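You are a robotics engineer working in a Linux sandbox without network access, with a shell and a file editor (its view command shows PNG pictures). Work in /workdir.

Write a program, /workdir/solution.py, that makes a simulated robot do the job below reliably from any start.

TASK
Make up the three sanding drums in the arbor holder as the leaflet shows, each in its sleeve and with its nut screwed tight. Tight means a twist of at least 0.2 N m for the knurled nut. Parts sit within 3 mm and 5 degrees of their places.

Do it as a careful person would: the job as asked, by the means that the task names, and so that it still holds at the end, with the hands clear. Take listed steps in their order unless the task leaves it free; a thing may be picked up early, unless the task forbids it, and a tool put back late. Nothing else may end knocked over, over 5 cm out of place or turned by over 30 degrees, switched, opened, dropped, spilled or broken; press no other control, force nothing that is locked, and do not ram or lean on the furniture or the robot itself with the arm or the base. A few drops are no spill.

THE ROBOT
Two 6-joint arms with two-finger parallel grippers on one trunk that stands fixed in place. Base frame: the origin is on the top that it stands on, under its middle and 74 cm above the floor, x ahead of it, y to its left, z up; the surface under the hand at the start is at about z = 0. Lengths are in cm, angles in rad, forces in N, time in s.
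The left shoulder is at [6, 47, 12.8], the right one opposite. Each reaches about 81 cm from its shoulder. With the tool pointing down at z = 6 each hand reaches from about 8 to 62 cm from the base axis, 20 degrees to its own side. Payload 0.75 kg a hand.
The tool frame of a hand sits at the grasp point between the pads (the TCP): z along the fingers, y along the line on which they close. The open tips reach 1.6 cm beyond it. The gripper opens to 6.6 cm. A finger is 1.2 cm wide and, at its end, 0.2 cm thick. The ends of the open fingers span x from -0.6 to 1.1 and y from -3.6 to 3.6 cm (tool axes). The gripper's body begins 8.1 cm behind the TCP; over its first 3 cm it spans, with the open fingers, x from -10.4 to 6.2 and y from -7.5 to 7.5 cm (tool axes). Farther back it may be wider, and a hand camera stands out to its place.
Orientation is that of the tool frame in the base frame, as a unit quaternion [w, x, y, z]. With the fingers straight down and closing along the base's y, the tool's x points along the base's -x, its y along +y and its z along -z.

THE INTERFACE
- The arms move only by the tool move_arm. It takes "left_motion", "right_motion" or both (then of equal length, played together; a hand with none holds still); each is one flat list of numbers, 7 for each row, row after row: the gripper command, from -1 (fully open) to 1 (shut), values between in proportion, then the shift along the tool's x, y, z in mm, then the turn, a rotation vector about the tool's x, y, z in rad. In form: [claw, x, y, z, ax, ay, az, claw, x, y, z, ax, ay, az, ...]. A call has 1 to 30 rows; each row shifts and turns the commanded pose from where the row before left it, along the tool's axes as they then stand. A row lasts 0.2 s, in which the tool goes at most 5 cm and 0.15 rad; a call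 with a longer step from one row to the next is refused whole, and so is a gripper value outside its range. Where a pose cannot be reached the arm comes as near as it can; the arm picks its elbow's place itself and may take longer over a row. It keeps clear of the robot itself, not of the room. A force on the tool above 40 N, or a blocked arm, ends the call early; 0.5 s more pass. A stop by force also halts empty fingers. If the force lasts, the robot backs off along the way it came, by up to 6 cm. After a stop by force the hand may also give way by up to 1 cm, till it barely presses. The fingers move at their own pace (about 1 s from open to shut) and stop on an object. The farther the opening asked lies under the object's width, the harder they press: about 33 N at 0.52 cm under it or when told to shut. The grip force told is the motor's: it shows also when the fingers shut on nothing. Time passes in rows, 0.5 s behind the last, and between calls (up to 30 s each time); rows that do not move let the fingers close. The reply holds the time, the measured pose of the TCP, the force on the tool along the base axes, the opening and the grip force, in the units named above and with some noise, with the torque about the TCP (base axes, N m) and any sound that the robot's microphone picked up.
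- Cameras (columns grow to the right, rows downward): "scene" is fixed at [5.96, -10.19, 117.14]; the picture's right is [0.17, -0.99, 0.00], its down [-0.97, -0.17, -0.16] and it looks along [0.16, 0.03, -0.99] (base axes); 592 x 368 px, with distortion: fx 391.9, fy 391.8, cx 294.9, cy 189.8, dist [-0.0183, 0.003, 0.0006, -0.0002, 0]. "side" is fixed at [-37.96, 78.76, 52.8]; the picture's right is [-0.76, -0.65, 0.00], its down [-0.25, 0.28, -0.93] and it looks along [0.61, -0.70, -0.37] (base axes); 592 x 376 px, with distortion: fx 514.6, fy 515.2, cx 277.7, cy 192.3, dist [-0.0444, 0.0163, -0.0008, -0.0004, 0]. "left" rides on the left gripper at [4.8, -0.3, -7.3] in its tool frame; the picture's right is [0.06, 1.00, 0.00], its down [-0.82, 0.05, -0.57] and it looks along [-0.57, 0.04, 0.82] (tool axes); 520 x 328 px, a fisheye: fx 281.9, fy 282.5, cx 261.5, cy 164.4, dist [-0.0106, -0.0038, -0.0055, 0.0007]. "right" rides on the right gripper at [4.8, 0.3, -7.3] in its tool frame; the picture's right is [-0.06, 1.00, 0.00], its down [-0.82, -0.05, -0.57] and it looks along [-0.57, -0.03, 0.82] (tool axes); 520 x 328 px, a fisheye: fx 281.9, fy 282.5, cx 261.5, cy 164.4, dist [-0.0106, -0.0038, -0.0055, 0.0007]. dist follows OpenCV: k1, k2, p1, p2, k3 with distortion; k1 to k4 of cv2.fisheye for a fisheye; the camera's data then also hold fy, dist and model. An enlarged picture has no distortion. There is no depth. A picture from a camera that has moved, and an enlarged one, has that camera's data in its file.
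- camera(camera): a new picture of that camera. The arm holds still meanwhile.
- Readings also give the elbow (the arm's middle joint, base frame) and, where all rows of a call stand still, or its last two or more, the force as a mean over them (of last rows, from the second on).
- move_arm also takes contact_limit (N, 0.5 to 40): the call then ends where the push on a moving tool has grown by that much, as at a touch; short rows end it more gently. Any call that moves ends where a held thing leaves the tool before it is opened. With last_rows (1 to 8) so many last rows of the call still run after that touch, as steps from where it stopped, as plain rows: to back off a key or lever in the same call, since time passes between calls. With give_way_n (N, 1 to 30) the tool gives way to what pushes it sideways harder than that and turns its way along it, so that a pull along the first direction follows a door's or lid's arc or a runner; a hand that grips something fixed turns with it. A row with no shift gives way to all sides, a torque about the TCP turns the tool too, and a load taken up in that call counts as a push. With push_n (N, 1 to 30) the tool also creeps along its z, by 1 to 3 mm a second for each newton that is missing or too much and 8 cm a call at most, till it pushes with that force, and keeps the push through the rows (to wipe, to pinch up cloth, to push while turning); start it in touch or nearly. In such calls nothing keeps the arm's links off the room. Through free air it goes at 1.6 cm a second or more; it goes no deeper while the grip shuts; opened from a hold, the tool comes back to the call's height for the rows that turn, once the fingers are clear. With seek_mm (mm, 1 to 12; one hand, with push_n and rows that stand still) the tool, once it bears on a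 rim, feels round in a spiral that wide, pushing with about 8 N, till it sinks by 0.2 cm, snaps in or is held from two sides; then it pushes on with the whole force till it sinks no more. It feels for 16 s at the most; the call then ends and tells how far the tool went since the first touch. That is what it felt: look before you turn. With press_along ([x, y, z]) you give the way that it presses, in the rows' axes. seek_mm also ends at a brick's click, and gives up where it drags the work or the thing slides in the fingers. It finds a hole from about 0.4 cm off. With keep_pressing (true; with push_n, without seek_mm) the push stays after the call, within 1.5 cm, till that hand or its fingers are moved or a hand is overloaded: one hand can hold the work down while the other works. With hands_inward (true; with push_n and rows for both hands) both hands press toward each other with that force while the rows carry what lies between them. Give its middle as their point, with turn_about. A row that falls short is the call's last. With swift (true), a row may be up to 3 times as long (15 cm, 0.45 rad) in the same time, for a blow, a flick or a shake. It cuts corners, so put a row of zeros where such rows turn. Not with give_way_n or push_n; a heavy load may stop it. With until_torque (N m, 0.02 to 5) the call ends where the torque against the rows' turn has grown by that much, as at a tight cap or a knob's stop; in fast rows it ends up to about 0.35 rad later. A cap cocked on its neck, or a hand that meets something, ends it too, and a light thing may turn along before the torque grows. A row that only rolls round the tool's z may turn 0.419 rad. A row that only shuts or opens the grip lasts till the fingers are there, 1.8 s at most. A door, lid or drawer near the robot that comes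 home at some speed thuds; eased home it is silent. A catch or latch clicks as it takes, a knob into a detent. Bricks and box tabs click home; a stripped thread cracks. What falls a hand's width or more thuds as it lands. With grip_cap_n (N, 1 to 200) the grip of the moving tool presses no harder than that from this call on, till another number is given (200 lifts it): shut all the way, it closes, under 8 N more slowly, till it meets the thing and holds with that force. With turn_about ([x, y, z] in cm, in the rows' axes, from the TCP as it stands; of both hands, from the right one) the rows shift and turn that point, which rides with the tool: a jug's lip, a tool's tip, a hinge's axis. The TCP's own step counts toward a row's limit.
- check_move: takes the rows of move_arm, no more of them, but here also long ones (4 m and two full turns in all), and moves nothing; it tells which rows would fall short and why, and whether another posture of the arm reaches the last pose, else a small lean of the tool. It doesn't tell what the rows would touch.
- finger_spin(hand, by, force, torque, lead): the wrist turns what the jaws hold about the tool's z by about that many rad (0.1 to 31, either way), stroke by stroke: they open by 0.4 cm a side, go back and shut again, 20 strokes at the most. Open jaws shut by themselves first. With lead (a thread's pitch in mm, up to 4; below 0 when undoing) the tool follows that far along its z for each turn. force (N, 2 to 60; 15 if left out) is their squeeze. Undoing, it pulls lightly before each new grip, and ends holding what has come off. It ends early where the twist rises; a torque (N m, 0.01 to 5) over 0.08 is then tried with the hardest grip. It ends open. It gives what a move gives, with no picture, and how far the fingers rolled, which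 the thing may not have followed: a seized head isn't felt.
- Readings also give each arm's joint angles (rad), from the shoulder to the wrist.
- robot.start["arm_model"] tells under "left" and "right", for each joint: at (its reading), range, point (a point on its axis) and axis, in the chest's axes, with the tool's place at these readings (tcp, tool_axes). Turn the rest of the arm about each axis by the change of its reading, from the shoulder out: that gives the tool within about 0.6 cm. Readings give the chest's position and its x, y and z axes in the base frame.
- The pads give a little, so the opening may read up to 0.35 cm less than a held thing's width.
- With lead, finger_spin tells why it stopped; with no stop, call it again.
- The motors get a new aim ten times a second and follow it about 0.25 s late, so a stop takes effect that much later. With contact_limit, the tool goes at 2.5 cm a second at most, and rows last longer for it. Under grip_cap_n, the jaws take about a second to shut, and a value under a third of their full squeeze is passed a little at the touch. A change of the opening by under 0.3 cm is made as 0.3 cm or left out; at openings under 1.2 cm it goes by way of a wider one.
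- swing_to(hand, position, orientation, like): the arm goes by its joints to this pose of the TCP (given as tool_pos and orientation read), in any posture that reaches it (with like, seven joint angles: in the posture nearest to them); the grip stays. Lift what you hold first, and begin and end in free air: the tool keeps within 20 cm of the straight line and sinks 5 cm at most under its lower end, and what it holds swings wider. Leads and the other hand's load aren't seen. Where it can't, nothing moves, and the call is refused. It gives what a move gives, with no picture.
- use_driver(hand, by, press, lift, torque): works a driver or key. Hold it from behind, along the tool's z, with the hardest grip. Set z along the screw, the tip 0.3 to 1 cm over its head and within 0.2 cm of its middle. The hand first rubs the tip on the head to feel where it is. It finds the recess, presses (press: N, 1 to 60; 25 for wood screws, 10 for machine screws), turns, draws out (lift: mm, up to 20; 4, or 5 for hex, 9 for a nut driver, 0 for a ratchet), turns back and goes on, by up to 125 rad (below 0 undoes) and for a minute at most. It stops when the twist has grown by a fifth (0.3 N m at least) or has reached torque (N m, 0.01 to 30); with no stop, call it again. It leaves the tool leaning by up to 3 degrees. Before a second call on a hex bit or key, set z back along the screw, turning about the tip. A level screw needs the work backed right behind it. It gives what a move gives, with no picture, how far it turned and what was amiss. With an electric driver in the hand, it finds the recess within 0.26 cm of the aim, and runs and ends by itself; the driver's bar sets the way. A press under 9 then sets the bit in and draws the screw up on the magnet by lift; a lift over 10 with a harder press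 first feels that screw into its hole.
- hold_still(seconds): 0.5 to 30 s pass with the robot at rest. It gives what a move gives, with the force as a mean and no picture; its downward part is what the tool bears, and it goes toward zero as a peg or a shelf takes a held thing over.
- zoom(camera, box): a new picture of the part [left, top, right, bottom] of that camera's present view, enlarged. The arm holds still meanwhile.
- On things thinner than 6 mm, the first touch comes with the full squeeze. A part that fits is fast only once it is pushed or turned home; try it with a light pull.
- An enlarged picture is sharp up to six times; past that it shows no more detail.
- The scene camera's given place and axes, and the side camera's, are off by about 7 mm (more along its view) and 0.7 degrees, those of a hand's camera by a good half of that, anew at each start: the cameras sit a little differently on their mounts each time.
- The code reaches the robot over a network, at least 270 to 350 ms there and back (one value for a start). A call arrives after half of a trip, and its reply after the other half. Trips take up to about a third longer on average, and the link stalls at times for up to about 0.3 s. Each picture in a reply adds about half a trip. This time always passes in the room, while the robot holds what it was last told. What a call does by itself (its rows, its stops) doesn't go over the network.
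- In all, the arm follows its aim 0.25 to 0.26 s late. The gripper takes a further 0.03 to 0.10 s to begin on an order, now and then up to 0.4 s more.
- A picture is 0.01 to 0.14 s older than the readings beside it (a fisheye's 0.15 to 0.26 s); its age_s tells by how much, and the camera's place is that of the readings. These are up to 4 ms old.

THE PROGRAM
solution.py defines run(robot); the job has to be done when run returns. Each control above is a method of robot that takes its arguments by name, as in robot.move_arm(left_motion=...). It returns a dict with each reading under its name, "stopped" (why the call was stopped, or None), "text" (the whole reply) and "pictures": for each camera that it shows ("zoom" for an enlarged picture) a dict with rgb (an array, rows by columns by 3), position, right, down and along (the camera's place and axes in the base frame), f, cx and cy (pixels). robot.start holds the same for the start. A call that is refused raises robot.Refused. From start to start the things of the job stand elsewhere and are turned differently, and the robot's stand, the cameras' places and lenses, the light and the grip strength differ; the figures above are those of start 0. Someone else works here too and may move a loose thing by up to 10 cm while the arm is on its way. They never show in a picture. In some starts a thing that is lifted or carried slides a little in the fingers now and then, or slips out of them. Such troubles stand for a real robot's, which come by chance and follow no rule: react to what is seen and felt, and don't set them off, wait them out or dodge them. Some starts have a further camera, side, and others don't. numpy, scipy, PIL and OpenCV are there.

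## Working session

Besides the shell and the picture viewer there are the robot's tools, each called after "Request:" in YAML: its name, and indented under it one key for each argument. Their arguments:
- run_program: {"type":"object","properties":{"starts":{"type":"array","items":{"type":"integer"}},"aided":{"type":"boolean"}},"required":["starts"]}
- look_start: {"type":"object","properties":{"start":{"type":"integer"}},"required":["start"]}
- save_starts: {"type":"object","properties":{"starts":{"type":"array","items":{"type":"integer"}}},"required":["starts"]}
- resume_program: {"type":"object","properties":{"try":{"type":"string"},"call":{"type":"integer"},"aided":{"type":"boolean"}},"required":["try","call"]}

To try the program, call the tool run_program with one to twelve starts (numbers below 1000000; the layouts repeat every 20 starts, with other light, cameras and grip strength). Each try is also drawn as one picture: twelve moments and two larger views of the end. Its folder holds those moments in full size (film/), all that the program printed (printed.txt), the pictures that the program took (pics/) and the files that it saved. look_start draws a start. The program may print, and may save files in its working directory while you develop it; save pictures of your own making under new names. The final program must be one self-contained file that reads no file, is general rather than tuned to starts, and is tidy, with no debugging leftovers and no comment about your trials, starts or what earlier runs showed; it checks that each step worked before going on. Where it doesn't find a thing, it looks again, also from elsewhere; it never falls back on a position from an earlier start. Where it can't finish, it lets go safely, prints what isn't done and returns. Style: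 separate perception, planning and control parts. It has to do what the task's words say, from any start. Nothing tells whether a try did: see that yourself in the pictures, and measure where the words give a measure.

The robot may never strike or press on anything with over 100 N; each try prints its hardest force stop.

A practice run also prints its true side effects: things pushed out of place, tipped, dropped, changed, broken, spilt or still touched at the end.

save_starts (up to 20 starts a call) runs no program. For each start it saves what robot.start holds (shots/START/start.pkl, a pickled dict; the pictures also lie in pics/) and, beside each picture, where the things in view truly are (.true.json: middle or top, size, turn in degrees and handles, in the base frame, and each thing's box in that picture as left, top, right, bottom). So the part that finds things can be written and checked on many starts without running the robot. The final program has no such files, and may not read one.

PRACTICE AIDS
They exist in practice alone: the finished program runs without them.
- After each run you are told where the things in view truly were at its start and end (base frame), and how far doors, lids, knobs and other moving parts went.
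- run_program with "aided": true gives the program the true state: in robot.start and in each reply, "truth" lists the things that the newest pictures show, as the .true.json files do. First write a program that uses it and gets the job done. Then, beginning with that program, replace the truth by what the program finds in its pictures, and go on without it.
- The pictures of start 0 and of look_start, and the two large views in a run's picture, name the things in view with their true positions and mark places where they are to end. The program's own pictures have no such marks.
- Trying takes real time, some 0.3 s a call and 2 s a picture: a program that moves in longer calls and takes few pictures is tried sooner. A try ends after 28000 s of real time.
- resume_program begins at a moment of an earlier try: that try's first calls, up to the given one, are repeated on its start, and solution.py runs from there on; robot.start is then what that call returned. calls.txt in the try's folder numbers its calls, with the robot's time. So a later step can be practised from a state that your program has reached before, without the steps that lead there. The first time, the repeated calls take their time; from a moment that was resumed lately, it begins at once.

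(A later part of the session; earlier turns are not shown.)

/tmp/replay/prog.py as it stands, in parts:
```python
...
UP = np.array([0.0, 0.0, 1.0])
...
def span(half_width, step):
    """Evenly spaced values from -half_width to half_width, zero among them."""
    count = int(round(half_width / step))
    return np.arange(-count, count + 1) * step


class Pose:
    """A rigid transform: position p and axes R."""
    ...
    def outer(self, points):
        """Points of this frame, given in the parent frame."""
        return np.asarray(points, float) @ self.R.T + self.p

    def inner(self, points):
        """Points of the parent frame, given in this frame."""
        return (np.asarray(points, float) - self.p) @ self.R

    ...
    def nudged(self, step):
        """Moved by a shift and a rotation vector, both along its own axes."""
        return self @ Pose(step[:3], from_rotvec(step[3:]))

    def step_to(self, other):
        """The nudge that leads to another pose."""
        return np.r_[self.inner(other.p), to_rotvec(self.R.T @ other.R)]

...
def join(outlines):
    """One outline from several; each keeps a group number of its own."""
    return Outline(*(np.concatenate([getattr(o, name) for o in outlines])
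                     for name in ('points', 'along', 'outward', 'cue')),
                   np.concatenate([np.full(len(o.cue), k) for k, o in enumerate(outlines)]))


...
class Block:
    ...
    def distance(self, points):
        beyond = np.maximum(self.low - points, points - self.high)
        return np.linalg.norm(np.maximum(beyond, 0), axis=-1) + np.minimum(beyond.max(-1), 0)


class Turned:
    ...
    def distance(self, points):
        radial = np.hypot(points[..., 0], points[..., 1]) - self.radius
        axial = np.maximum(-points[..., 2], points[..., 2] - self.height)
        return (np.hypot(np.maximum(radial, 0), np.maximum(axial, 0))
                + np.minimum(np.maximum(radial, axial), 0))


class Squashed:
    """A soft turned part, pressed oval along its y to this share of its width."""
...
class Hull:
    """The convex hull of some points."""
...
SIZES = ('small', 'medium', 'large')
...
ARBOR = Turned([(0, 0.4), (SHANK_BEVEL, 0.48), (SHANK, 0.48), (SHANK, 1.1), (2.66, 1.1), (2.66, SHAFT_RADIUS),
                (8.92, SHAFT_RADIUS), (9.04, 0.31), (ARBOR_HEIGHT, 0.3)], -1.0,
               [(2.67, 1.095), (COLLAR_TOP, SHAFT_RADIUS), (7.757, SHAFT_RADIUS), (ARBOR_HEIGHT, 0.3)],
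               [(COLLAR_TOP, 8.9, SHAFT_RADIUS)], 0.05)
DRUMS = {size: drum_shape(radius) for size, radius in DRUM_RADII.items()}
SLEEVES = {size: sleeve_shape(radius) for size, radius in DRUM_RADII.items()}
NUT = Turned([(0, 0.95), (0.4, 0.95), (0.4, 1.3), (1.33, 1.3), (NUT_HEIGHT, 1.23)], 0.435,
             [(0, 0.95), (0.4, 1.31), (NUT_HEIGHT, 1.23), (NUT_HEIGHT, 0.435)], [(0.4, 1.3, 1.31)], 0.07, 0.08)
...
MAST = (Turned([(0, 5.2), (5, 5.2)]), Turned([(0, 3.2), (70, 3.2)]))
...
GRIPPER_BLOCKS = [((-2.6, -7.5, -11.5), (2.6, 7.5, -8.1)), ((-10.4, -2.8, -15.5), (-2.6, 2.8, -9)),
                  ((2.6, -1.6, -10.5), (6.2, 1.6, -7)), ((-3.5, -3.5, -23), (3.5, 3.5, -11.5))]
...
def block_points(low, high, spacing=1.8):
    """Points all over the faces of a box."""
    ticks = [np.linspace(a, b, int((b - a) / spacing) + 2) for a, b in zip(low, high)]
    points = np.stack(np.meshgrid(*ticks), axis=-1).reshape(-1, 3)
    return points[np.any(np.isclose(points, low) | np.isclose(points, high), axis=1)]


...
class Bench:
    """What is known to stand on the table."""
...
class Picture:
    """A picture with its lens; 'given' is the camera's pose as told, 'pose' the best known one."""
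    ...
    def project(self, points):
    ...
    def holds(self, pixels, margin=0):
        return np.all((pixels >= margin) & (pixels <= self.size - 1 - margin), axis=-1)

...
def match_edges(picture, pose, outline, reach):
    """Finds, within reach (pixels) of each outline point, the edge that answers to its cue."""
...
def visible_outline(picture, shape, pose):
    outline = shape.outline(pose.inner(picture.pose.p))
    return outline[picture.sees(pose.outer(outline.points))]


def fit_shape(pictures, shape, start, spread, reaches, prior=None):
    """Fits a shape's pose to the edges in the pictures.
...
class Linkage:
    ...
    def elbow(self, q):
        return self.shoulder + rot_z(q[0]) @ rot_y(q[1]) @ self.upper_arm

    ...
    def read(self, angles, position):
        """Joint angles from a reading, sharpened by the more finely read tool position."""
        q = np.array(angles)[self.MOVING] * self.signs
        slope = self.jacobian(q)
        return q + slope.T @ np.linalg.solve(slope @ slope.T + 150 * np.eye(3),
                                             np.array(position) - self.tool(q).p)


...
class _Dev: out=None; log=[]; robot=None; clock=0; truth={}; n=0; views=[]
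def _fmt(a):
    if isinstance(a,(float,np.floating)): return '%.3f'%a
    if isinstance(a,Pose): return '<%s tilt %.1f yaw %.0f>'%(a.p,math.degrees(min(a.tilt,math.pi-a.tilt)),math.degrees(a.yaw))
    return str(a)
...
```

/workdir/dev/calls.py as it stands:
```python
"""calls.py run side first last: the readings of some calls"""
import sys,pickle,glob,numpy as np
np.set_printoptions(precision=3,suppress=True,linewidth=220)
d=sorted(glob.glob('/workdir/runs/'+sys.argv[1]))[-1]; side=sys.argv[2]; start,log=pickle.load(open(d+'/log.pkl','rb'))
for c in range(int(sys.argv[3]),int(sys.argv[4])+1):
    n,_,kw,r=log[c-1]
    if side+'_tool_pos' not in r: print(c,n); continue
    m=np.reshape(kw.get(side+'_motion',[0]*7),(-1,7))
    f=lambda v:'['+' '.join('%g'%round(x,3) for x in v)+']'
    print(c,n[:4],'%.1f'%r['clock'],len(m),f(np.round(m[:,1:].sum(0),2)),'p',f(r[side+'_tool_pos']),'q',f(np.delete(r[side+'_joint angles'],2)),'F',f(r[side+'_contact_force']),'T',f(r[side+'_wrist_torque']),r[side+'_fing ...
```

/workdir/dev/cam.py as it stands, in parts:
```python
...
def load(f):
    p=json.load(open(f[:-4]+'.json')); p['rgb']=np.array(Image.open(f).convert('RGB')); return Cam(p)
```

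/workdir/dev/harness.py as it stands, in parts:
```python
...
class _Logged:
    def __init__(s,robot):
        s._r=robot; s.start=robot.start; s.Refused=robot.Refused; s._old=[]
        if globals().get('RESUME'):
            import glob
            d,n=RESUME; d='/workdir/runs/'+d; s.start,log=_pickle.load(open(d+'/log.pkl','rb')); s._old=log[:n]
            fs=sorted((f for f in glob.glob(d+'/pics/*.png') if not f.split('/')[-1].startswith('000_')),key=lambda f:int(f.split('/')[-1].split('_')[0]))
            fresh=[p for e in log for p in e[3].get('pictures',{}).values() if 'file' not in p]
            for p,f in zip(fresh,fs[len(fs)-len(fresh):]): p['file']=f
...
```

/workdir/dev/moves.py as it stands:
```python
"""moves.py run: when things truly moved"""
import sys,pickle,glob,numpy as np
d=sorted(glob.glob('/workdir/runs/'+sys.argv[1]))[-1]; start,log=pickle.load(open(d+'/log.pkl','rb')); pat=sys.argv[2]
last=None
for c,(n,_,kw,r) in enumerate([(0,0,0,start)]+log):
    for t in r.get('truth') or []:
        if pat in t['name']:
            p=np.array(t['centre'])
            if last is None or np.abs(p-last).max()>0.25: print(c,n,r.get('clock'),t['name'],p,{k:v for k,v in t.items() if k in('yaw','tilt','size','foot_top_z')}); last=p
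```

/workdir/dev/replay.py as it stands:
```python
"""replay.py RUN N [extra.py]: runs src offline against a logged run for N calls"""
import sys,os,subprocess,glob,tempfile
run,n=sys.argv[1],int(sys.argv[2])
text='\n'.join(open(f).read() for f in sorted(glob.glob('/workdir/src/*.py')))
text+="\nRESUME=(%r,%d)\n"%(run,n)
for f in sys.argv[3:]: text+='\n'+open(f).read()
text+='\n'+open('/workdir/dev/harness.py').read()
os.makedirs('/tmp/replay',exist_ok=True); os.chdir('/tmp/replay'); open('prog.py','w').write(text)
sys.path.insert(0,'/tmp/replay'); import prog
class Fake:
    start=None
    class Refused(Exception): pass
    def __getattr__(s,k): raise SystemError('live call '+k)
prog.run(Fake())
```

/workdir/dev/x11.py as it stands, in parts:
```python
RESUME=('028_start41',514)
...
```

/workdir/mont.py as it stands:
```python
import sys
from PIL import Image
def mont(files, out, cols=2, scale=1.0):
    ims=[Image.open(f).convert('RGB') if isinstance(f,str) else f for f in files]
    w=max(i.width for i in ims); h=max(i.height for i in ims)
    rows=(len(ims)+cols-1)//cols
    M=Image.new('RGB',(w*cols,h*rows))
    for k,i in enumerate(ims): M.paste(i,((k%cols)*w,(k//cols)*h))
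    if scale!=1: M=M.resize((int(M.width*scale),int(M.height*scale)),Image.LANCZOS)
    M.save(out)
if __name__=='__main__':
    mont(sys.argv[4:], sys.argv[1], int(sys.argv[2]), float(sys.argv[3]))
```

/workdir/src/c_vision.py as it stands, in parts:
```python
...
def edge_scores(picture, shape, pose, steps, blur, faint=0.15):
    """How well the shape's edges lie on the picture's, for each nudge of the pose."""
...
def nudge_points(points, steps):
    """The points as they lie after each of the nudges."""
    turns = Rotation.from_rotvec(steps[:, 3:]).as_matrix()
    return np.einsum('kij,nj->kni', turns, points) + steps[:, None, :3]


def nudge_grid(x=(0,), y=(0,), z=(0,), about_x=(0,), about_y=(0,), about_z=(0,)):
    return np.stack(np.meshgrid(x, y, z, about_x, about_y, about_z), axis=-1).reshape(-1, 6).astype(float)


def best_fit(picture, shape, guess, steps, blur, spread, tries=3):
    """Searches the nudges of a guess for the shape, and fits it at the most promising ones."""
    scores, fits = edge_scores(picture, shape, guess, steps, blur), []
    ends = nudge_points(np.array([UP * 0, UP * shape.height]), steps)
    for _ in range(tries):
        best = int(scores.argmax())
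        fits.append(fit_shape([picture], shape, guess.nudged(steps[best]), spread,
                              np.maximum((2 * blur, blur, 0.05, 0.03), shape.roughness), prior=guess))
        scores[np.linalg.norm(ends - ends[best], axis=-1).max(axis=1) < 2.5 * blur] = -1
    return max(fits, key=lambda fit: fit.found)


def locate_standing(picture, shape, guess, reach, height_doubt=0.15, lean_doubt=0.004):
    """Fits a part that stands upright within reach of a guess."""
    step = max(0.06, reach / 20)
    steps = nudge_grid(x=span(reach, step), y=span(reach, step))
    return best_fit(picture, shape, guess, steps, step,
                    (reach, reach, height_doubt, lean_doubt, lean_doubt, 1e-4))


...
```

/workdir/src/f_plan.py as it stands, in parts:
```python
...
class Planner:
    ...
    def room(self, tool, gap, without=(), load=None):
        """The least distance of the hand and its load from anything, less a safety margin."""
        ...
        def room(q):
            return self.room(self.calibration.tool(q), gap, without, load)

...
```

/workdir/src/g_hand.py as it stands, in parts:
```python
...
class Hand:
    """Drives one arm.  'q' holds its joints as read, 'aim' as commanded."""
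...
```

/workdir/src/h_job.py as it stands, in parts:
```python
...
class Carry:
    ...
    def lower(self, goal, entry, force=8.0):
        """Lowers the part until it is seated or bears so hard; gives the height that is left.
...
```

```bash
cd /workdir && cat > /tmp/x.py <<'EOF'
_settle=Hand.settle
def settle(self,*a,**k):
    if len(_Dev.log)>=289:
        for name,tool in (('cal',self.pose),('raw',self.linkage.tool(self.q))):
            mast=self.bench.mast if name=='cal' else Pose()
            print(name,_fmt(tool),'mast',mast.p,'room',self.planner.room(tool,self.gap,[p for p in self.bench.parts]))
            for b in GRIPPER_BLOCKS+[((-1.6,-5,-8),(2.3,5,1.6))]:
                P=tool.outer(block_points(*b,0.7)); d=[s.distance(mast.inner(P)) for s in MAST]
                print('  ',b,[round(x.min(),1) for x in d],P[np.argmin(d[1])])
        print(self.linkage.elbow(self.q)); raise SystemError
    return _settle(self,*a,**k)
Hand.settle=settle
EOF
cp src/h_job.py /tmp/h.bak; python3 dev/replay.py 028_start46 300 /tmp/x.py | head -14 | cut -c1-150; grep -l "out of reach" runs/0[12]*/log.pkl | wc -l; python3 - <<'EOF'
import pickle,glob,re
for f in sorted(glob.glob('/workdir/runs/02[3-8]*/log.pkl')):
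    s,log=pickle.load(open(f,'rb'))
    hits=[(k+1,l[:170]) for k,e in enumerate(log) for l in e[3].get('text','').split('\n') if 'out of reach' in l]
    if hits: print(f[14:26],len(hits),hits[0])
EOF
```

```text
cal <[7.91 7.01 4.61] tilt 28.5 yaw -67> mast [ 2.22 -0.28  0.  ] room 0.7227781854170308
   ((-2.6, -7.5, -11.5), (2.6, 7.5, -8.1)) [np.float64(7.4), np.float64(2.9)] [ 0.41  5.56 12.99]
   ((-10.4, -2.8, -15.5), (-2.6, 2.8, -9)) [np.float64(9.3), np.float64(2.1)] [ 7.14  1.76 18.06]
   ((2.6, -1.6, -10.5), (6.2, 1.6, -7)) [np.float64(8.2), np.float64(8.8)] [ 4.26 11.57  9.52]
   ((-3.5, -3.5, -23), (3.5, 3.5, -11.5)) [np.float64(11.3), np.float64(5.1)] [ 3.78  7.89 16.39]
   ((-1.6, -5, -8), (2.3, 5, 1.6)) [np.float64(-1.0), np.float64(0.7)] [4.15 3.06 3.98]
raw <[5.43 6.59 4.8 ] tilt 29.6 yaw -68> mast [0. 0. 0.] room -1.6550202691164622
   ((-2.6, -7.5, -11.5), (2.6, 7.5, -8.1)) [np.float64(7.4), np.float64(2.6)] [-2.2   5.41 13.11]
   ((-10.4, -2.8, -15.5), (-2.6, 2.8, -9)) [np.float64(9.3), np.float64(1.4)] [ 4.26  1.85 18.89]
   ((2.6, -1.6, -10.5), (6.2, 1.6, -7)) [np.float64(7.8), np.float64(8.2)] [ 1.81 11.3   9.6 ]
   ((-3.5, -3.5, -23), (3.5, 3.5, -11.5)) [np.float64(11.2), np.float64(4.6)] [ 1.17  7.72 16.52]
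   ((-1.6, -5, -8), (2.3, 5, 1.6)) [np.float64(-1.3), np.float64(-0.1)] [1.59 2.71 4.19]
[ 4.78 38.01 42.03]
int(self.linkage.elbow(self.q)); raise SystemError
4
026_start6/l 1 (575, "left hand out of reach, approached as far as the arm can: row 1 (row 1: the arm can't take that pose from this posture; short by 0.0 cm and 0.07 rad)")
027_start8/l 1 (759, "left hand out of reach, approached as far as the arm can: row 1 (row 1: the arm can't take that pose from this posture; short by 0.0 cm and 0.07 rad)")
028_start43/ 5 (975, "left hand out of reach, approached as far as the arm can: row 1 (row 1: the arm can't take that pose from this posture; short by 0.0 cm and 0.087 rad)")
028_start46/ 12 (289, "left hand out of reach, approached as far as the arm can: row 7 (row 7: the arm would meet the robot's body; short by 0.6 cm and 0.0 rad)")
```

```bash
cd /workdir && python3 dev/calls.py 028_start43 left 972 977 | cut -c1-150; python3 - <<'EOF'
import pickle,numpy as np
s,log=pickle.load(open('/workdir/runs/028_start43/log.pkl','rb'))
print([k+1 for k,e in enumerate(log) if 'out of reach' in e[3].get('text','')], s['arm_model']['left']['range'])
print([l for l in log[974][3]['text'].split('\n') if not l.startswith(('left_','right_','chest','clock'))], list(log[974][3].keys()))
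EOF
sed 's/  */ /g' runs/028_start43/out.txt | grep -B7 "missed the small" | cut -c1-120
```

```text
972 move 1480.5 3 [0 0 0 0 0 0] p [21.77 2.78 10.94] q [1.222 0.382 1.443 0.016 1.257 2.709] F [0.3 1.2 2.3] T [0.11 0.03 0.06] 2.46 27.2 
973 move 1481.8 2 [-2.02 0.88 4.55 -0 -0 -0] p [21.8 2.69 10.92] q [1.222 0.38 1.445 0.016 1.25 2.709] F [1.2 -0.8 7.3] T [0.1 0.13 0.1] 2.46 27.2 
974 move 1483.6 5 [0 0 0 0 0 1.9] p [23.06 2.02 10.94] q [1.206 0.384 1.442 0.007 1.199 0.834] F [8.8 -18.5 -0.1] T [0.1 -0.12 0.4] 2.15 27.1 
975 move 1486.4 1 [0 0 0 0 0 0] p [23.73 2.01 11.14] q [1.196 0.384 1.438 0.002 1.192 0.829] F [1.5 0.4 0.4] T [-0.03 0.03 0.01] 4.41 0.1 
976 move 1487.4 1 [-23.31 -0.2 -13.48 0.05 -0.07 -0.05] p [23.92 2.26 11.12] q [1.197 0.332 1.529 -0.021 1.077 0.894] F [2.1 -4.6 -0.1] T [-0.01 0.04 
977 move 1490.3 10 [-5.57 -6.48 -65.98 0.05 -0.04 0] p [23.38 3.31 17.33] q [1.204 0.215 1.496 -0.031 1.173 0.904] F [-0.1 -0.8 -2.8] T [0 -0.06 -0.04
[975, 1069, 1071, 1079, 1091] [[-3.05433, 3.05433], [-1.81514, 1.22173], [0.0, 0.0], [0.03491, 3.10669], [-3.05433, 3.05433], [-1.8326, 2.19911], [-3.05433, 3.05433]]
["left hand out of reach, approached as far as the arm can: row 1 (row 1: the arm can't take that pose from this posture; short by 0.0 cm and 0.087 rad)", "left joints allow a turn about the tool's z of: [3.84, -2.094]"] ['stopped', 'text', 'clock', 'left_tool_pos', 'left_orientation', 'left_contact_force', 'left_mean force', 'left_wrist_torque', 'left_finger_gap', 'left_grip_force', 'left_joint angles', 'left_elbow', 'left hand out of reach, approached as far as the arm can', 'right_tool_pos', 'right_orientation', 'right_contact_force', 'right_mean force', 'right_wrist_torque', 'right_finger_gap', 'right_grip_force', 'right_joint angles', 'right_elbow',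 "left joints allow a turn about the tool's z of", 'chest position', 'chest axes', 'truth', 'pictures']
[1052 1600s] settle 2 [0.85 0.41 1.45]
[1062 1617s] settle 9 [-2.8 7.9 3.14]
[1063 1617s] nut [-0.69 -0.19 1.28] 0.007 0.877 tool [-3.4 10.47 24.27] idle 0.050
[1073 1631s] nut [-1.08 -0.03 2.76] 0.009 0.817 tool [-21.25 26.42 76.7 ] idle 0.030
[1078 1641s] settle 5 [ 0.28 1.43 -0.1 ]
[1088 1675s] settle 9 [ 7.77 -4.42 114.92]
[1089 1675s] nut [-0.94 0.19 9.72] 0.068 0.890 tool [ 4.16 3.53 135.29] idle -0.030
[1090 1678s] TROUBLE the fingers missed the small nut
```

```bash
cd /workdir && python3 - <<'EOF'
import pickle,numpy as np
s,log=pickle.load(open('/workdir/runs/028_start16/log.pkl','rb'))
for c in (73,74,75,76,78,80,83,86,90):
    r=log[c-1][3]
    print(c,r.get('right_tool_pos'),[(t['centre'],t['tilt'],t['foot_top_z']) for t in r['truth'] if 'arbor' in t['name'] and t['centre'][1]<8])
EOF
python3 mont.py /tmp/m.png 3 0.7 runs/028_start16/v076*hold.jpg runs/028_start16/v077*hold.jpg runs/028_start16/v080*hold.jpg; for k in arbor drum sleeve nut; do grep -h "hold.*$k" runs/02[68]*/out.txt | python3 -c "
import sys,numpy as np
v=[int(l.split()[-4])/int(l.split()[-3]) for l in sys.stdin]; print('$k',len(v),np.percentile(v,[0,2,5,10,25,50,90]).round(2))"; done
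```

```text
73 [20.79, 5.97, 6.09] [([20.5, 6.0, 5.0], 0, [0.4, 9.6])]
74 [20.76, 5.88, 5.93] [([20.6, 6.0, 5.0], 0, [0.4, 9.6])]
75 [20.78, 5.77, 10.45] [([20.5, 5.8, 9.5], 0, [4.9, 14.1])]
76 None [([20.5, 5.8, 9.6], 0, [5.0, 14.2])]
78 [33.21, -10.32, 11.41] [([32.5, -10.4, 10.0], 13, [5.2, 14.9])]
80 None [([32.5, -10.4, 10.0], 13, [5.1, 14.8])]
83 [33.16, -10.67, 10.15] [([32.6, -10.7, 8.8], 9, [4.0, 13.6])]
86 [33.38, -10.56, 9.21] [([32.8, -10.6, 7.8], 9, [3.1, 12.6])]
90 [33.47, -10.14, 9.05] [([32.9, -10.2, 7.7], 12, [2.9, 12.5])]
arbor 191 [0.36 0.53 0.65 0.81 0.89 0.92 0.96]
drum 175 [0.69 0.74 0.77 0.8  0.82 0.85 0.9 ]
nut 130 [0.78 0.81 0.94 0.95 0.96 0.97 0.98]Traceback (most recent call last):
  File "<string>", line 3, in <module>
    v=[int(l.split()[-4])/int(l.split()[-3]) for l in sys.stdin]; print('sleeve',len(v),np.percentile(v,[0,2,5,10,25,50,90]).round(2))
       ~~~~~~~~~~~~~~~~~~^~~~~~~~~~~~~~~~~~~
ZeroDivisionError: division by zero
```

View /tmp/m.png

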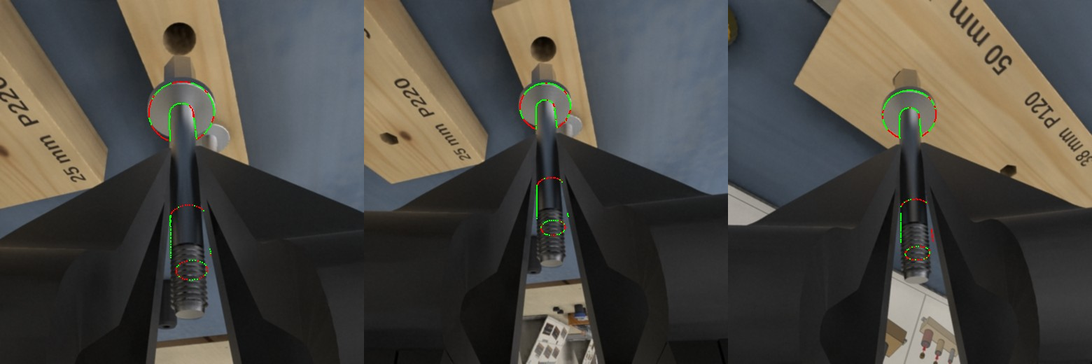

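```bash
cd /workdir && nproc && free -g | head -2 && cp -r src src_028 && sed -i "s#os.makedirs('/tmp/replay',exist_ok=True); os.chdir('/tmp/replay')#W='/tmp/replay/'+run; os.makedirs(W,exist_ok=True); os.chdir(W)#; s#sys.path.insert(0,'/tmp/replay')#sys.path.insert(0,W)#; s#glob.glob('/workdir/src/\*.py')#glob.glob('/workdir/'+os.environ.get('SRC','src')+'/*.py')#" dev/replay.py && cat > /tmp/coll.py <<'EOF'
_lh=locate_held; _cases=[]
def _shape(s):
    if isinstance(s,Squashed): return ('squashed',_shape(s.shape),s.scale[1])
    if isinstance(s,Hull): return ('hull',s.normals,s.offsets)
    for k,v in [('ARBOR',ARBOR),('NUT',NUT)]+[('DRUMS[%r]'%z,DRUMS[z]) for z in SIZES]+[('SLEEVES[%r]'%z,SLEEVES[z]) for z in SIZES]:
        if v is s: return ('named',k)
def locate_held(picture,shape,guess,pivot,width):
    fit=_lh(picture,shape,guess,pivot,width); tp=lambda P:(P.p,P.R)
    r=_Dev.log[-1][3]; shot=[p for p in _Logged.last._old[len(_Dev.log)-1][3]['pictures'].values()][0]
    if width==1.0:
        _cases.append(dict(run=RESUME[0],call=len(_Dev.log),shot=shot,pose=tp(picture.pose),tool=tp(picture.tool),screens=[(_shape(s),tp(p)) for s,p in picture.screens],shape=_shape(shape),guess=tp(guess),pivot=pivot,fit=tp(fit.pose),support=fit.support,truth=r['truth'],holder=tp(_B[0].holder)))
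        import pickle; pickle.dump(_cases,open('cases.pkl','wb'))
    return fit
_B=[]; _bi=Bench.__init__
def bi(s): _bi(s); _B.append(s)
Bench.__init__=bi
EOF
sed -i 's/s._r=robot; s.start/_Logged.last=s; s._r=robot; s.start/' dev/harness.py
ls runs | grep 028 | OMP_NUM_THREADS=1 xargs -P 4 -I{} sh -c 'SRC=src_028 python3 dev/replay.py {} 5000 /tmp/coll.py 2>&1 | tail -1 | cut -c1-60'; ls /tmp/replay/*/cases.pkl | wc -l
```

```text
2
               total        used        free      shared  buff/cache   available
Mem:               3           0           3           0           0           3
Not done: the small arbor is not fitted, the medium arbor is
Not done: the small sleeve is not fitted, the medium sleeve 
The three sanding drums are made up.
The three sanding drums are made up.
The three sanding drums are made up.
Not done: the small arbor is not fitted, the medium arbor is
Not done: the small nut is not fitted, the large nut is not 
The three sanding drums are made up.
The three sanding drums are made up.
Not done: the small sleeve is not fitted, the medium sleeve 
The three sanding drums are made up.
The three sanding drums are made up.
12
```

```bash
cd /workdir && mkdir -p cases && for d in /tmp/replay/028*; do cp $d/cases.pkl cases/$(basename $d).pkl; done; cat > dev/holds.py <<'EOF'
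"""offline test of the in-hand fit"""
import sys,glob,pickle,os,time
exec('\n'.join(open(f).read() for f in sorted(glob.glob('/workdir/'+os.environ.get('SRC','src')+'/*.py'))))
exec(open('/workdir/dev/harness.py').read().split('class _Logged')[0])
from PIL import Image
def trace(*a): pass
def mk(s):
    if s[0]=='squashed': return Squashed(mk(s[1]),s[2])
    if s[0]=='hull': h=Hull.__new__(Hull); h.normals,h.offsets=s[1:]; return h
    return eval(s[1])
def kind(c):
    s=c['shape']; s=s[1] if s[0]=='squashed' else s; return s[1].split('[')[0].lower().rstrip('s')
def load(c):
    p=Picture(dict(c['shot'],rgb=np.array(Image.open(c['shot']['file']).convert('RGB'))))
    p.pose,p.tool=Pose(*c['pose']),Pose(*c['tool']); p.screens=[(mk(s),Pose(*q)) for s,q in c['screens']]
    return p,mk(c['shape']),Pose(*c['guess'])
def cases(k=None):
    out=[]
    for f in sorted(glob.glob('/workdir/cases/*.pkl')):
        cs=pickle.load(open(f,'rb')); offs=[]
        for c in cs:
            h=mk(c['shape']).height; m=Pose(*c['fit']).outer((0,0,h/2))
            ts=[t for t in c['truth'] if kind(c) in t['name']]
            c['t']=min(ts,key=lambda t:np.linalg.norm(t['centre']-m)) if ts else None
            if c['t']: offs.append(c['t']['centre']-m)
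        for c in cs: c['off']=np.median(offs,axis=0)
        out+=[c for c in cs if c['t'] and (k is None or kind(c)==k)]
    return out
def err(c,pose,shape):
    d=(pose.outer((0,0,shape.height/2))+c['off']-c['t']['centre'])*10
    return np.linalg.norm(d[:2]),d[2],math.degrees(pose.tilt)-c['t']['tilt']
def overlay(pic,items):
    im=np.clip(pic.colours,0,255).astype(np.uint8)
    for shape,pose in items:
        o=visible_outline(pic,shape,pose)
        e,n,f=match_edges(pic,pose,o,2); px=pic.project(pose.outer(o.points)); f&=np.linalg.norm(e-px,axis=1)<1.0
        for p,k in zip(px,f):
            x,y=np.round(p).astype(int); im[y:y+2,x:x+2]=(0,255,0) if k else (255,0,0)
    return Image.fromarray(im)
EOF
cat > dev/t20.py <<'EOF'
exec(open('/workdir/dev/holds.py').read())
for c in cases():
    pic,shape,guess=load(c) if c['support']<0.8 else (None,mk(c['shape']),None)
    e=err(c,Pose(*c['fit']),shape)
    if abs(e[2])>2.1 or abs(e[1])>2 or (kind(c)=='arbor' and c['support']<0.8) or c['support']<0.65:
        s=''
        if pic:
            sw=np.eye(6); sw[0,4],sw[1,3]=-c['pivot'],c['pivot']
            for dy,dx in((0.04,0.008),(0.1,0.02)):
                f=fit_shape([pic],shape,guess,sw@np.diag(np.square((0.2,dy,0.2,dx,0.08,1e-4)))@sw.T,np.maximum((0.16,0.08,0.05,0.03),shape.roughness))
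                s+=' | %.2f %s %s'%(f.support,np.array(err(c,f.pose,shape)).round(1),(guess.step_to(f.pose)*[10,10,10,57,57,57])[[1,3]].round(1))
        print(c['run'][4:],c['call'],kind(c),'%.2f'%c['support'],np.array(e).round(1),s)
EOF
python3 dev/t20.py
```

```text
start15 343 sleeve 0.46 [ 0.9 -4.1  0.2]  | 0.68 [ 1.2 -3.6  3.1] [0.1 0.3] | 0.71 [ 1.2 -3.8  3.2] [0.1 0.4]
start15 446 sleeve 0.69 [ 2.  -2.9  0.1]  | 0.94 [ 2.5 -2.3  2. ] [-0.  -0.8] | 0.98 [ 2.9 -3.3  3.5] [-0.2 -1.5]
start15 681 nut 0.79 [0.8 0.4 4.2]  | 0.79 [0.8 0.4 4.2] [ 0.4 -0.2] | 0.79 [0.8 0.4 4.2] [ 0.4 -0.5]
start16 76 arbor 0.63 [ 1.2  0.7 12.4]  | 0.97 [2.1 4.6 0.5] [0.1 0.4] | 0.97 [2.1 4.6 0.5] [0.1 0.4]
start16 79 arbor 0.65 [ 1.2  2.6 -9.3]  | 0.60 [  1.2   0.5 -12.2] [-0.1 -0.1] | 0.59 [  1.2   0.5 -12.2] [-0.1 -0.1]
start16 91 arbor 0.54 [ 1.6 -0.7 -7.3]  | 0.60 [  0.6   0.4 -10.8] [-0.9 -0.8] | 0.60 [  0.6   0.3 -10.8] [-0.9 -0.8]
start16 102 arbor 0.38 [  3.1  -4.9 -39.8]  | 0.21 [  3.2  -7.3 -35.9] [-0.3  0.1] | 0.21 [  3.4  -7.4 -36.2] [-0.3  0.1]
start17 147 arbor 0.76 [ 0.5 -1.   1.1]  | 0.50 [1.3 0.5 4.2] [-0.4 -0.4] | 0.51 [1.3 0.5 4.3] [-0.5 -0.5]
start17 168 arbor 0.64 [ 3.  -4.  12.5]  | 0.91 [3.  0.5 0.3] [ 0.2 -0.1] | 0.91 [3.  0.5 0.3] [ 0.2 -0.1]
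start17 339 sleeve 0.66 [ 2.3 -0.6  2.3]  | 0.59 [ 1.6 -5.9  0.2] [-0. -0.] | 0.58 [ 1.6 -5.8  0.4] [-0. -0.]
start17 377 sleeve 0.37 [0.1 1.9 0.4]  | 0.62 [ 0.1 -4.5  0.3] [-0.1 -0.1] | 0.61 [ 0.1 -4.4  0.4] [-0.2 -0.1]
start18 301 sleeve 0.58 [ 0.9 -0.1  2. ]  | 0.47 [ 0.8 -5.4  0.6] [-0.1 -0.1] | 0.47 [ 0.9 -5.3  0.7] [-0.1 -0.1]
start18 404 sleeve 0.52 [ 0.2 -4.9  0.7]  | 0.55 [ 0.2 -3.6  0.3] [0.  0.1] | 0.54 [ 0.2 -3.8  0.1] [0.  0.1]
start19 306 sleeve 0.21 [ 1.3 -5.8 -0.7]  | 0.32 [  1.3 -14.3   0.4] [0.4 0.8] | 0.32 [  1.4 -13.8   1.7] [0.5 1.1]
start40 161 arbor 0.60 [ 0.8 -4.7 12.4]  | 0.88 [0.9 0.5 0. ] [0.2 0.2] | 0.87 [0.9 0.5 0. ] [0.2 0.2]
start40 319 sleeve 0.38 [ 0.6 -1.5 -1.4]  | 0.26 [  1.8 -10.5   0.5] [ 0.1 -0.1] | 0.26 [  1.8 -10.2   0.4] [0.1 0. ]
start40 362 sleeve 0.58 [ 0.4 -3.9  0.1]  | 0.55 [ 0.9 -4.1  1.3] [0.1 0.2] | 0.57 [ 2.3 -4.6  4.8] [1.  1.2]
start40 645 nut 0.82 [ 1.1 -1.1  5.4] 
start43 93 arbor 0.75 [1.3 2.1 4. ]  | 0.89 [ 1.3 -0.   0.4] [0.3 0.3] | 0.89 [ 1.3 -0.   0.4] [0.3 0.3]
start43 158 arbor 0.63 [ 1.5 -4.4  7.9]  | 0.90 [ 0.5 -0.1  0.1] [0.5 0.4] | 0.90 [ 0.5 -0.1  0.1] [0.5 0.4]
start43 305 sleeve 0.56 [ 0.9 -4.   0.3]  | 0.46 [ 1.1 -4.   1. ] [0.2 0.5] | 0.48 [ 1.3 -4.   1.7] [0.3 0.6]
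start43 385 sleeve 0.52 [ 1.  -1.2 -0.8]  | 0.49 [  1.5 -10.2   0.3] [0.4 0.8] | 0.49 [  1.5 -10.2   0.3] [0.4 0.8]
start44 337 sleeve 0.54 [ 2.8 -4.8  7.7]  | 0.38 [ 0.6 -5.1  0.5] [ 0. -0.] | 0.36 [ 0.7 -5.2  0.9] [-0.1 -0.3]
start44 374 sleeve 0.59 [ 0.4 -0.5  2.1]  | 0.55 [ 0.3 -3.9  0.3] [0.  0.1] | 0.64 [ 0.3 -0.7  0.2] [0.  0.1]
start5 321 sleeve 0.64 [ 0.4 -0.3  0.8]  | 0.60 [ 0.4 -5.1  0.2] [0.  0.1] | 0.61 [ 0.4 -5.   0.2] [0.  0.1]
start5 361 sleeve 0.25 [  1.3 -16.9  -0.1]  | 0.34 [  1.8 -23.2   0.2] [-0.  -0.1] | 0.34 [  1.8 -23.1   0.2] [-0.  -0.1]
start5 401 sleeve 0.55 [ 0.4 -5.   0.2]  | 0.56 [ 1.1 -3.4  3.3] [0.1 0.2] | 0.73 [ 1.2 -3.6  4. ] [0.2 0.6]
```

```bash
cd /workdir && python3 - <<'EOF'
import pickle,glob,re,numpy as np
for d in sorted(glob.glob('/workdir/runs/02[368]*')):
    s,log=pickle.load(open(d+'/log.pkl','rb')); L=open(d+'/out.txt').read().split('\n'); out=[]
    for i,l in enumerate(L):
        m=re.match(r'\[(\d+) .*seated (\w+) (sleeve|drum)',l)
        if m:
            c=int(m[1]); z=lambda c:[t['centre'][2] for t in log[c-1][3]['truth'] if m[2] in t['name'] and m[3] in t['name']]
            a,b=z(c-4),z(c)
            if a and b and (a[0]>6.25 or b[0]>6.25): out.append('%s %s %s->%s'%(m[2],m[3],a[0],b[0]))
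    if out: print(d[-12:],out)
EOF
sed 's/  */ /g' runs/028_start5/out.txt | awk -F'[[ ]' '$2>=345 && $2<=372' | cut -c1-100; python3 dev/moves.py 028_start5 "medium sanding" | cut -c1-75 | tail -12
```

```text
s/028_start5 ['large sleeve 8.3->6.2']
[345 569s] settle 2 [-0.31 -0.64 -1.68]
[346 570s] lower [ 0.1 -0.89 6.67] F [ 0.3 -0.2 1.6]
[347 571s] lower [-0. -0.78 3.5 ] F [ 0. -1. 1.5]
[348 572s] lower [-0.04 -0.86 -1.08] F [-0.4 -0.1 2.2]
[349 573s] lower [ 0.07 -1.21 -4.38] F [1.2 0.1 2. ]
[350 575s] lower [ -0.07 -1.69 -12.72] F [1.4 0.5 4.9]
[351 576s] lower [ 0.53 -0.46 -18.76] F [ 1.3 -1. 6.6]
[352 577s] lower [ 0.58 0.13 -22.11] F [1. 1.4 5.1]
[353 578s] lower [ 0.84 0.78 -28.62] F [1.2 1.1 7. ]
[354 579s] lower [ 0.92 1.16 -31.75] F [1.9 0.6 6.4]
[355 580s] lower [ 1. 1.52 -34.44] F [0.7 0.1 6.4]
[356 582s] lower [ 1.16 1.64 -36.88] F [-0.2 1.7 5. ]
[357 583s] lower [ 0.84 1.54 -43.59] F [0.8 1.2 6.7]
[358 584s] lower [ 0.09 -0.89 -51.13] F [0.1 0.2 1.5]
[359 585s] lower [ 0.47 -0.2 -53.38] F [-0.1 1.9 2.5]
[360 586s] lower [ 0.38 -0.07 -55.66] F [0.4 2. 1.6]
[361 586s] hold large sleeve [ 0.59 -0.03 8.3 -0.09 -3.38 0. ] 103 404 gap 5.400
[362 586s] hold large sleeve [ 7.55 0.26 -20.86 0.26 -9.67 -0. ] 70 119 gap 5.400
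[362 586s] left -2.546
[366 593s] seated large sleeve [ 0.38 0.18 -0.21 0.02 -0.06 0. ] 362 386
[366 593s] ===== sleeve small left 0.200 None 0.188
[371 608s] sight small sleeve <[32.51 -5.93 -0.03] tilt 0.1 yaw 0> moved [-0.01 -0.05 0.04] 245 264
[372 610s] settle 1 [ 0.8 -0.03 1.02]
300 move_arm 502.4 medium sanding sleeve [22.6  4.1 13.4] {'size': [4.3, 4.
303 move_arm 504.8 medium sanding sleeve [22.7  4.  13.1] {'size': [4.3, 4.
306 move_arm 508.2 medium sanding sleeve [22.6  4.1 11.9] {'size': [4.3, 4.
307 move_arm 509.3 medium sanding sleeve [22.5  4.1 11.5] {'size': [4.3, 4.
308 move_arm 510.4 medium sanding sleeve [22.5  4.1 11.2] {'size': [4.3, 4.
310 move_arm 512.6 medium sanding sleeve [22.5  4.  10.7] {'size': [4.3, 4.
311 move_arm 513.9 medium sanding sleeve [22.5  4.  10. ] {'size': [4.3, 4.
312 move_arm 515.1 medium sanding sleeve [22.5  4.   9.2] {'size': [4.3, 4.
313 move_arm 516.4 medium sanding sleeve [22.5  4.   8.3] {'size': [4.3, 4.
314 move_arm 517.6 medium sanding sleeve [22.5  4.1  7.5] {'size': [4.3, 4.
315 move_arm 518.9 medium sanding sleeve [22.5  4.1  6.6] {'size': [4.3, 4.
316 move_arm 520.0 medium sanding sleeve [22.5  4.1  6.2] {'size': [4.3, 4.
```

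```bash
cd /workdir && python3 - <<'EOF'
p='src/c_vision.py'; s=open(p).read()
old=s[s.index('def best_fit('):s.index('def locate_standing(')]
new='''def best_fit(picture, shape, guess, steps, blur, spread, tries=3):
    """Fits the shape at a guess and at the most promising of its nudges, and gives the best fit."""
    scores, starts = edge_scores(picture, shape, guess, steps, blur), [guess]
    ends = nudge_points(np.array([UP * 0, UP * shape.height]), steps)
    for _ in range(tries):
        best = int(scores.argmax())
        starts.append(guess.nudged(steps[best]))
        scores[np.linalg.norm(ends - ends[best], axis=-1).max(axis=1) < 2.5 * blur] = -1
    reaches = np.maximum((2 * blur, blur, 0.05, 0.03), shape.roughness)
    return max((fit_shape([picture], shape, start, spread, reaches, guess) for start in starts),
               key=lambda fit: fit.found)


'''
s=s.replace(old,new)
open(p,'w').write(s)
EOF
cat > dev/t21.py <<'EOF'
exec(open('/workdir/dev/holds.py').read())
rng=np.random.default_rng(0)
def held(picture, shape, guess, pivot, step, blur, tries, reach):
    steps = nudge_grid(x=span(0.4 * reach, step), z=span(1.0 * reach, step), about_y=span(0.21 * reach, 0.3 * step))
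    steps[:, 0] -= pivot * np.sin(steps[:, 4]); steps[:, 2] += pivot * (1 - np.cos(steps[:, 4]))
    swing = np.eye(6); swing[0, 4], swing[1, 3] = -pivot, pivot
    doubt = (0.2 * reach, 0.04, 0.3 * reach, 0.008, 0.08 * reach, 1e-4)
    return best_fit(picture, shape, guess, steps, blur, swing @ np.diag(np.square(doubt)) @ swing.T, tries)
k=sys.argv[1]; cs=cases(k); cs=[c for i,c in enumerate(cs) if (c['support']<0.8 or i%3==0) and not (c['run'].endswith('16') and c['call']>77)]
L=[load(c) for c in cs]; G=[]
for c,(pic,shape,guess) in zip(cs,L):
    a=rng.uniform(-.12,.12); pv=c['pivot']
    G.append(guess.nudged(np.array([rng.uniform(-.2,.2)-pv*np.sin(a),0,rng.uniform(-.4,.4),0,a,0])))
for cfg in eval(sys.argv[2]):
    t=time.time(); E=[]
    for c,(pic,shape,_),g in zip(cs,L,G):
        f=held(pic,shape,g,c['pivot'],*cfg); E.append((*err(c,f.pose,shape),f.support))
    E=np.array(E); bad=(np.abs(E[:,2])>2.1)|(np.abs(E[:,1])>2.5)
    print(cfg,'n',len(E),'bad',bad.sum(),'support of bad',np.sort(E[bad,3]).round(2)[-8:],'good',np.percentile(E[~bad,3],[0,5,25]).round(2),'%.2fs'%((time.time()-t)/len(E)))
EOF
python3 dev/t21.py arbor "[(0.1,0.08,3,1),(0.1,0.08,8,1),(0.07,0.04,5,1),(0.05,0.03,5,1),(0.1,0.05,6,1)]"
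```

```text
(0.1, 0.08, 3, 1) n 35 bad 4 support of bad [0.63 0.66 0.66 0.97] good [0.77 0.85 0.9 ] 0.48s
(0.1, 0.08, 8, 1) n 35 bad 3 support of bad [0.66 0.66 0.97] good [0.78 0.85 0.9 ] 0.82s
(0.07, 0.04, 5, 1) n 35 bad 1 support of bad [0.97] good [0.83 0.87 0.9 ] 0.82s
(0.05, 0.03, 5, 1) n 35 bad 1 support of bad [0.97] good [0.78 0.85 0.9 ] 1.44s
(0.1, 0.05, 6, 1) n 35 bad 1 support of bad [0.97] good [0.8  0.85 0.9 ] 0.69s
```

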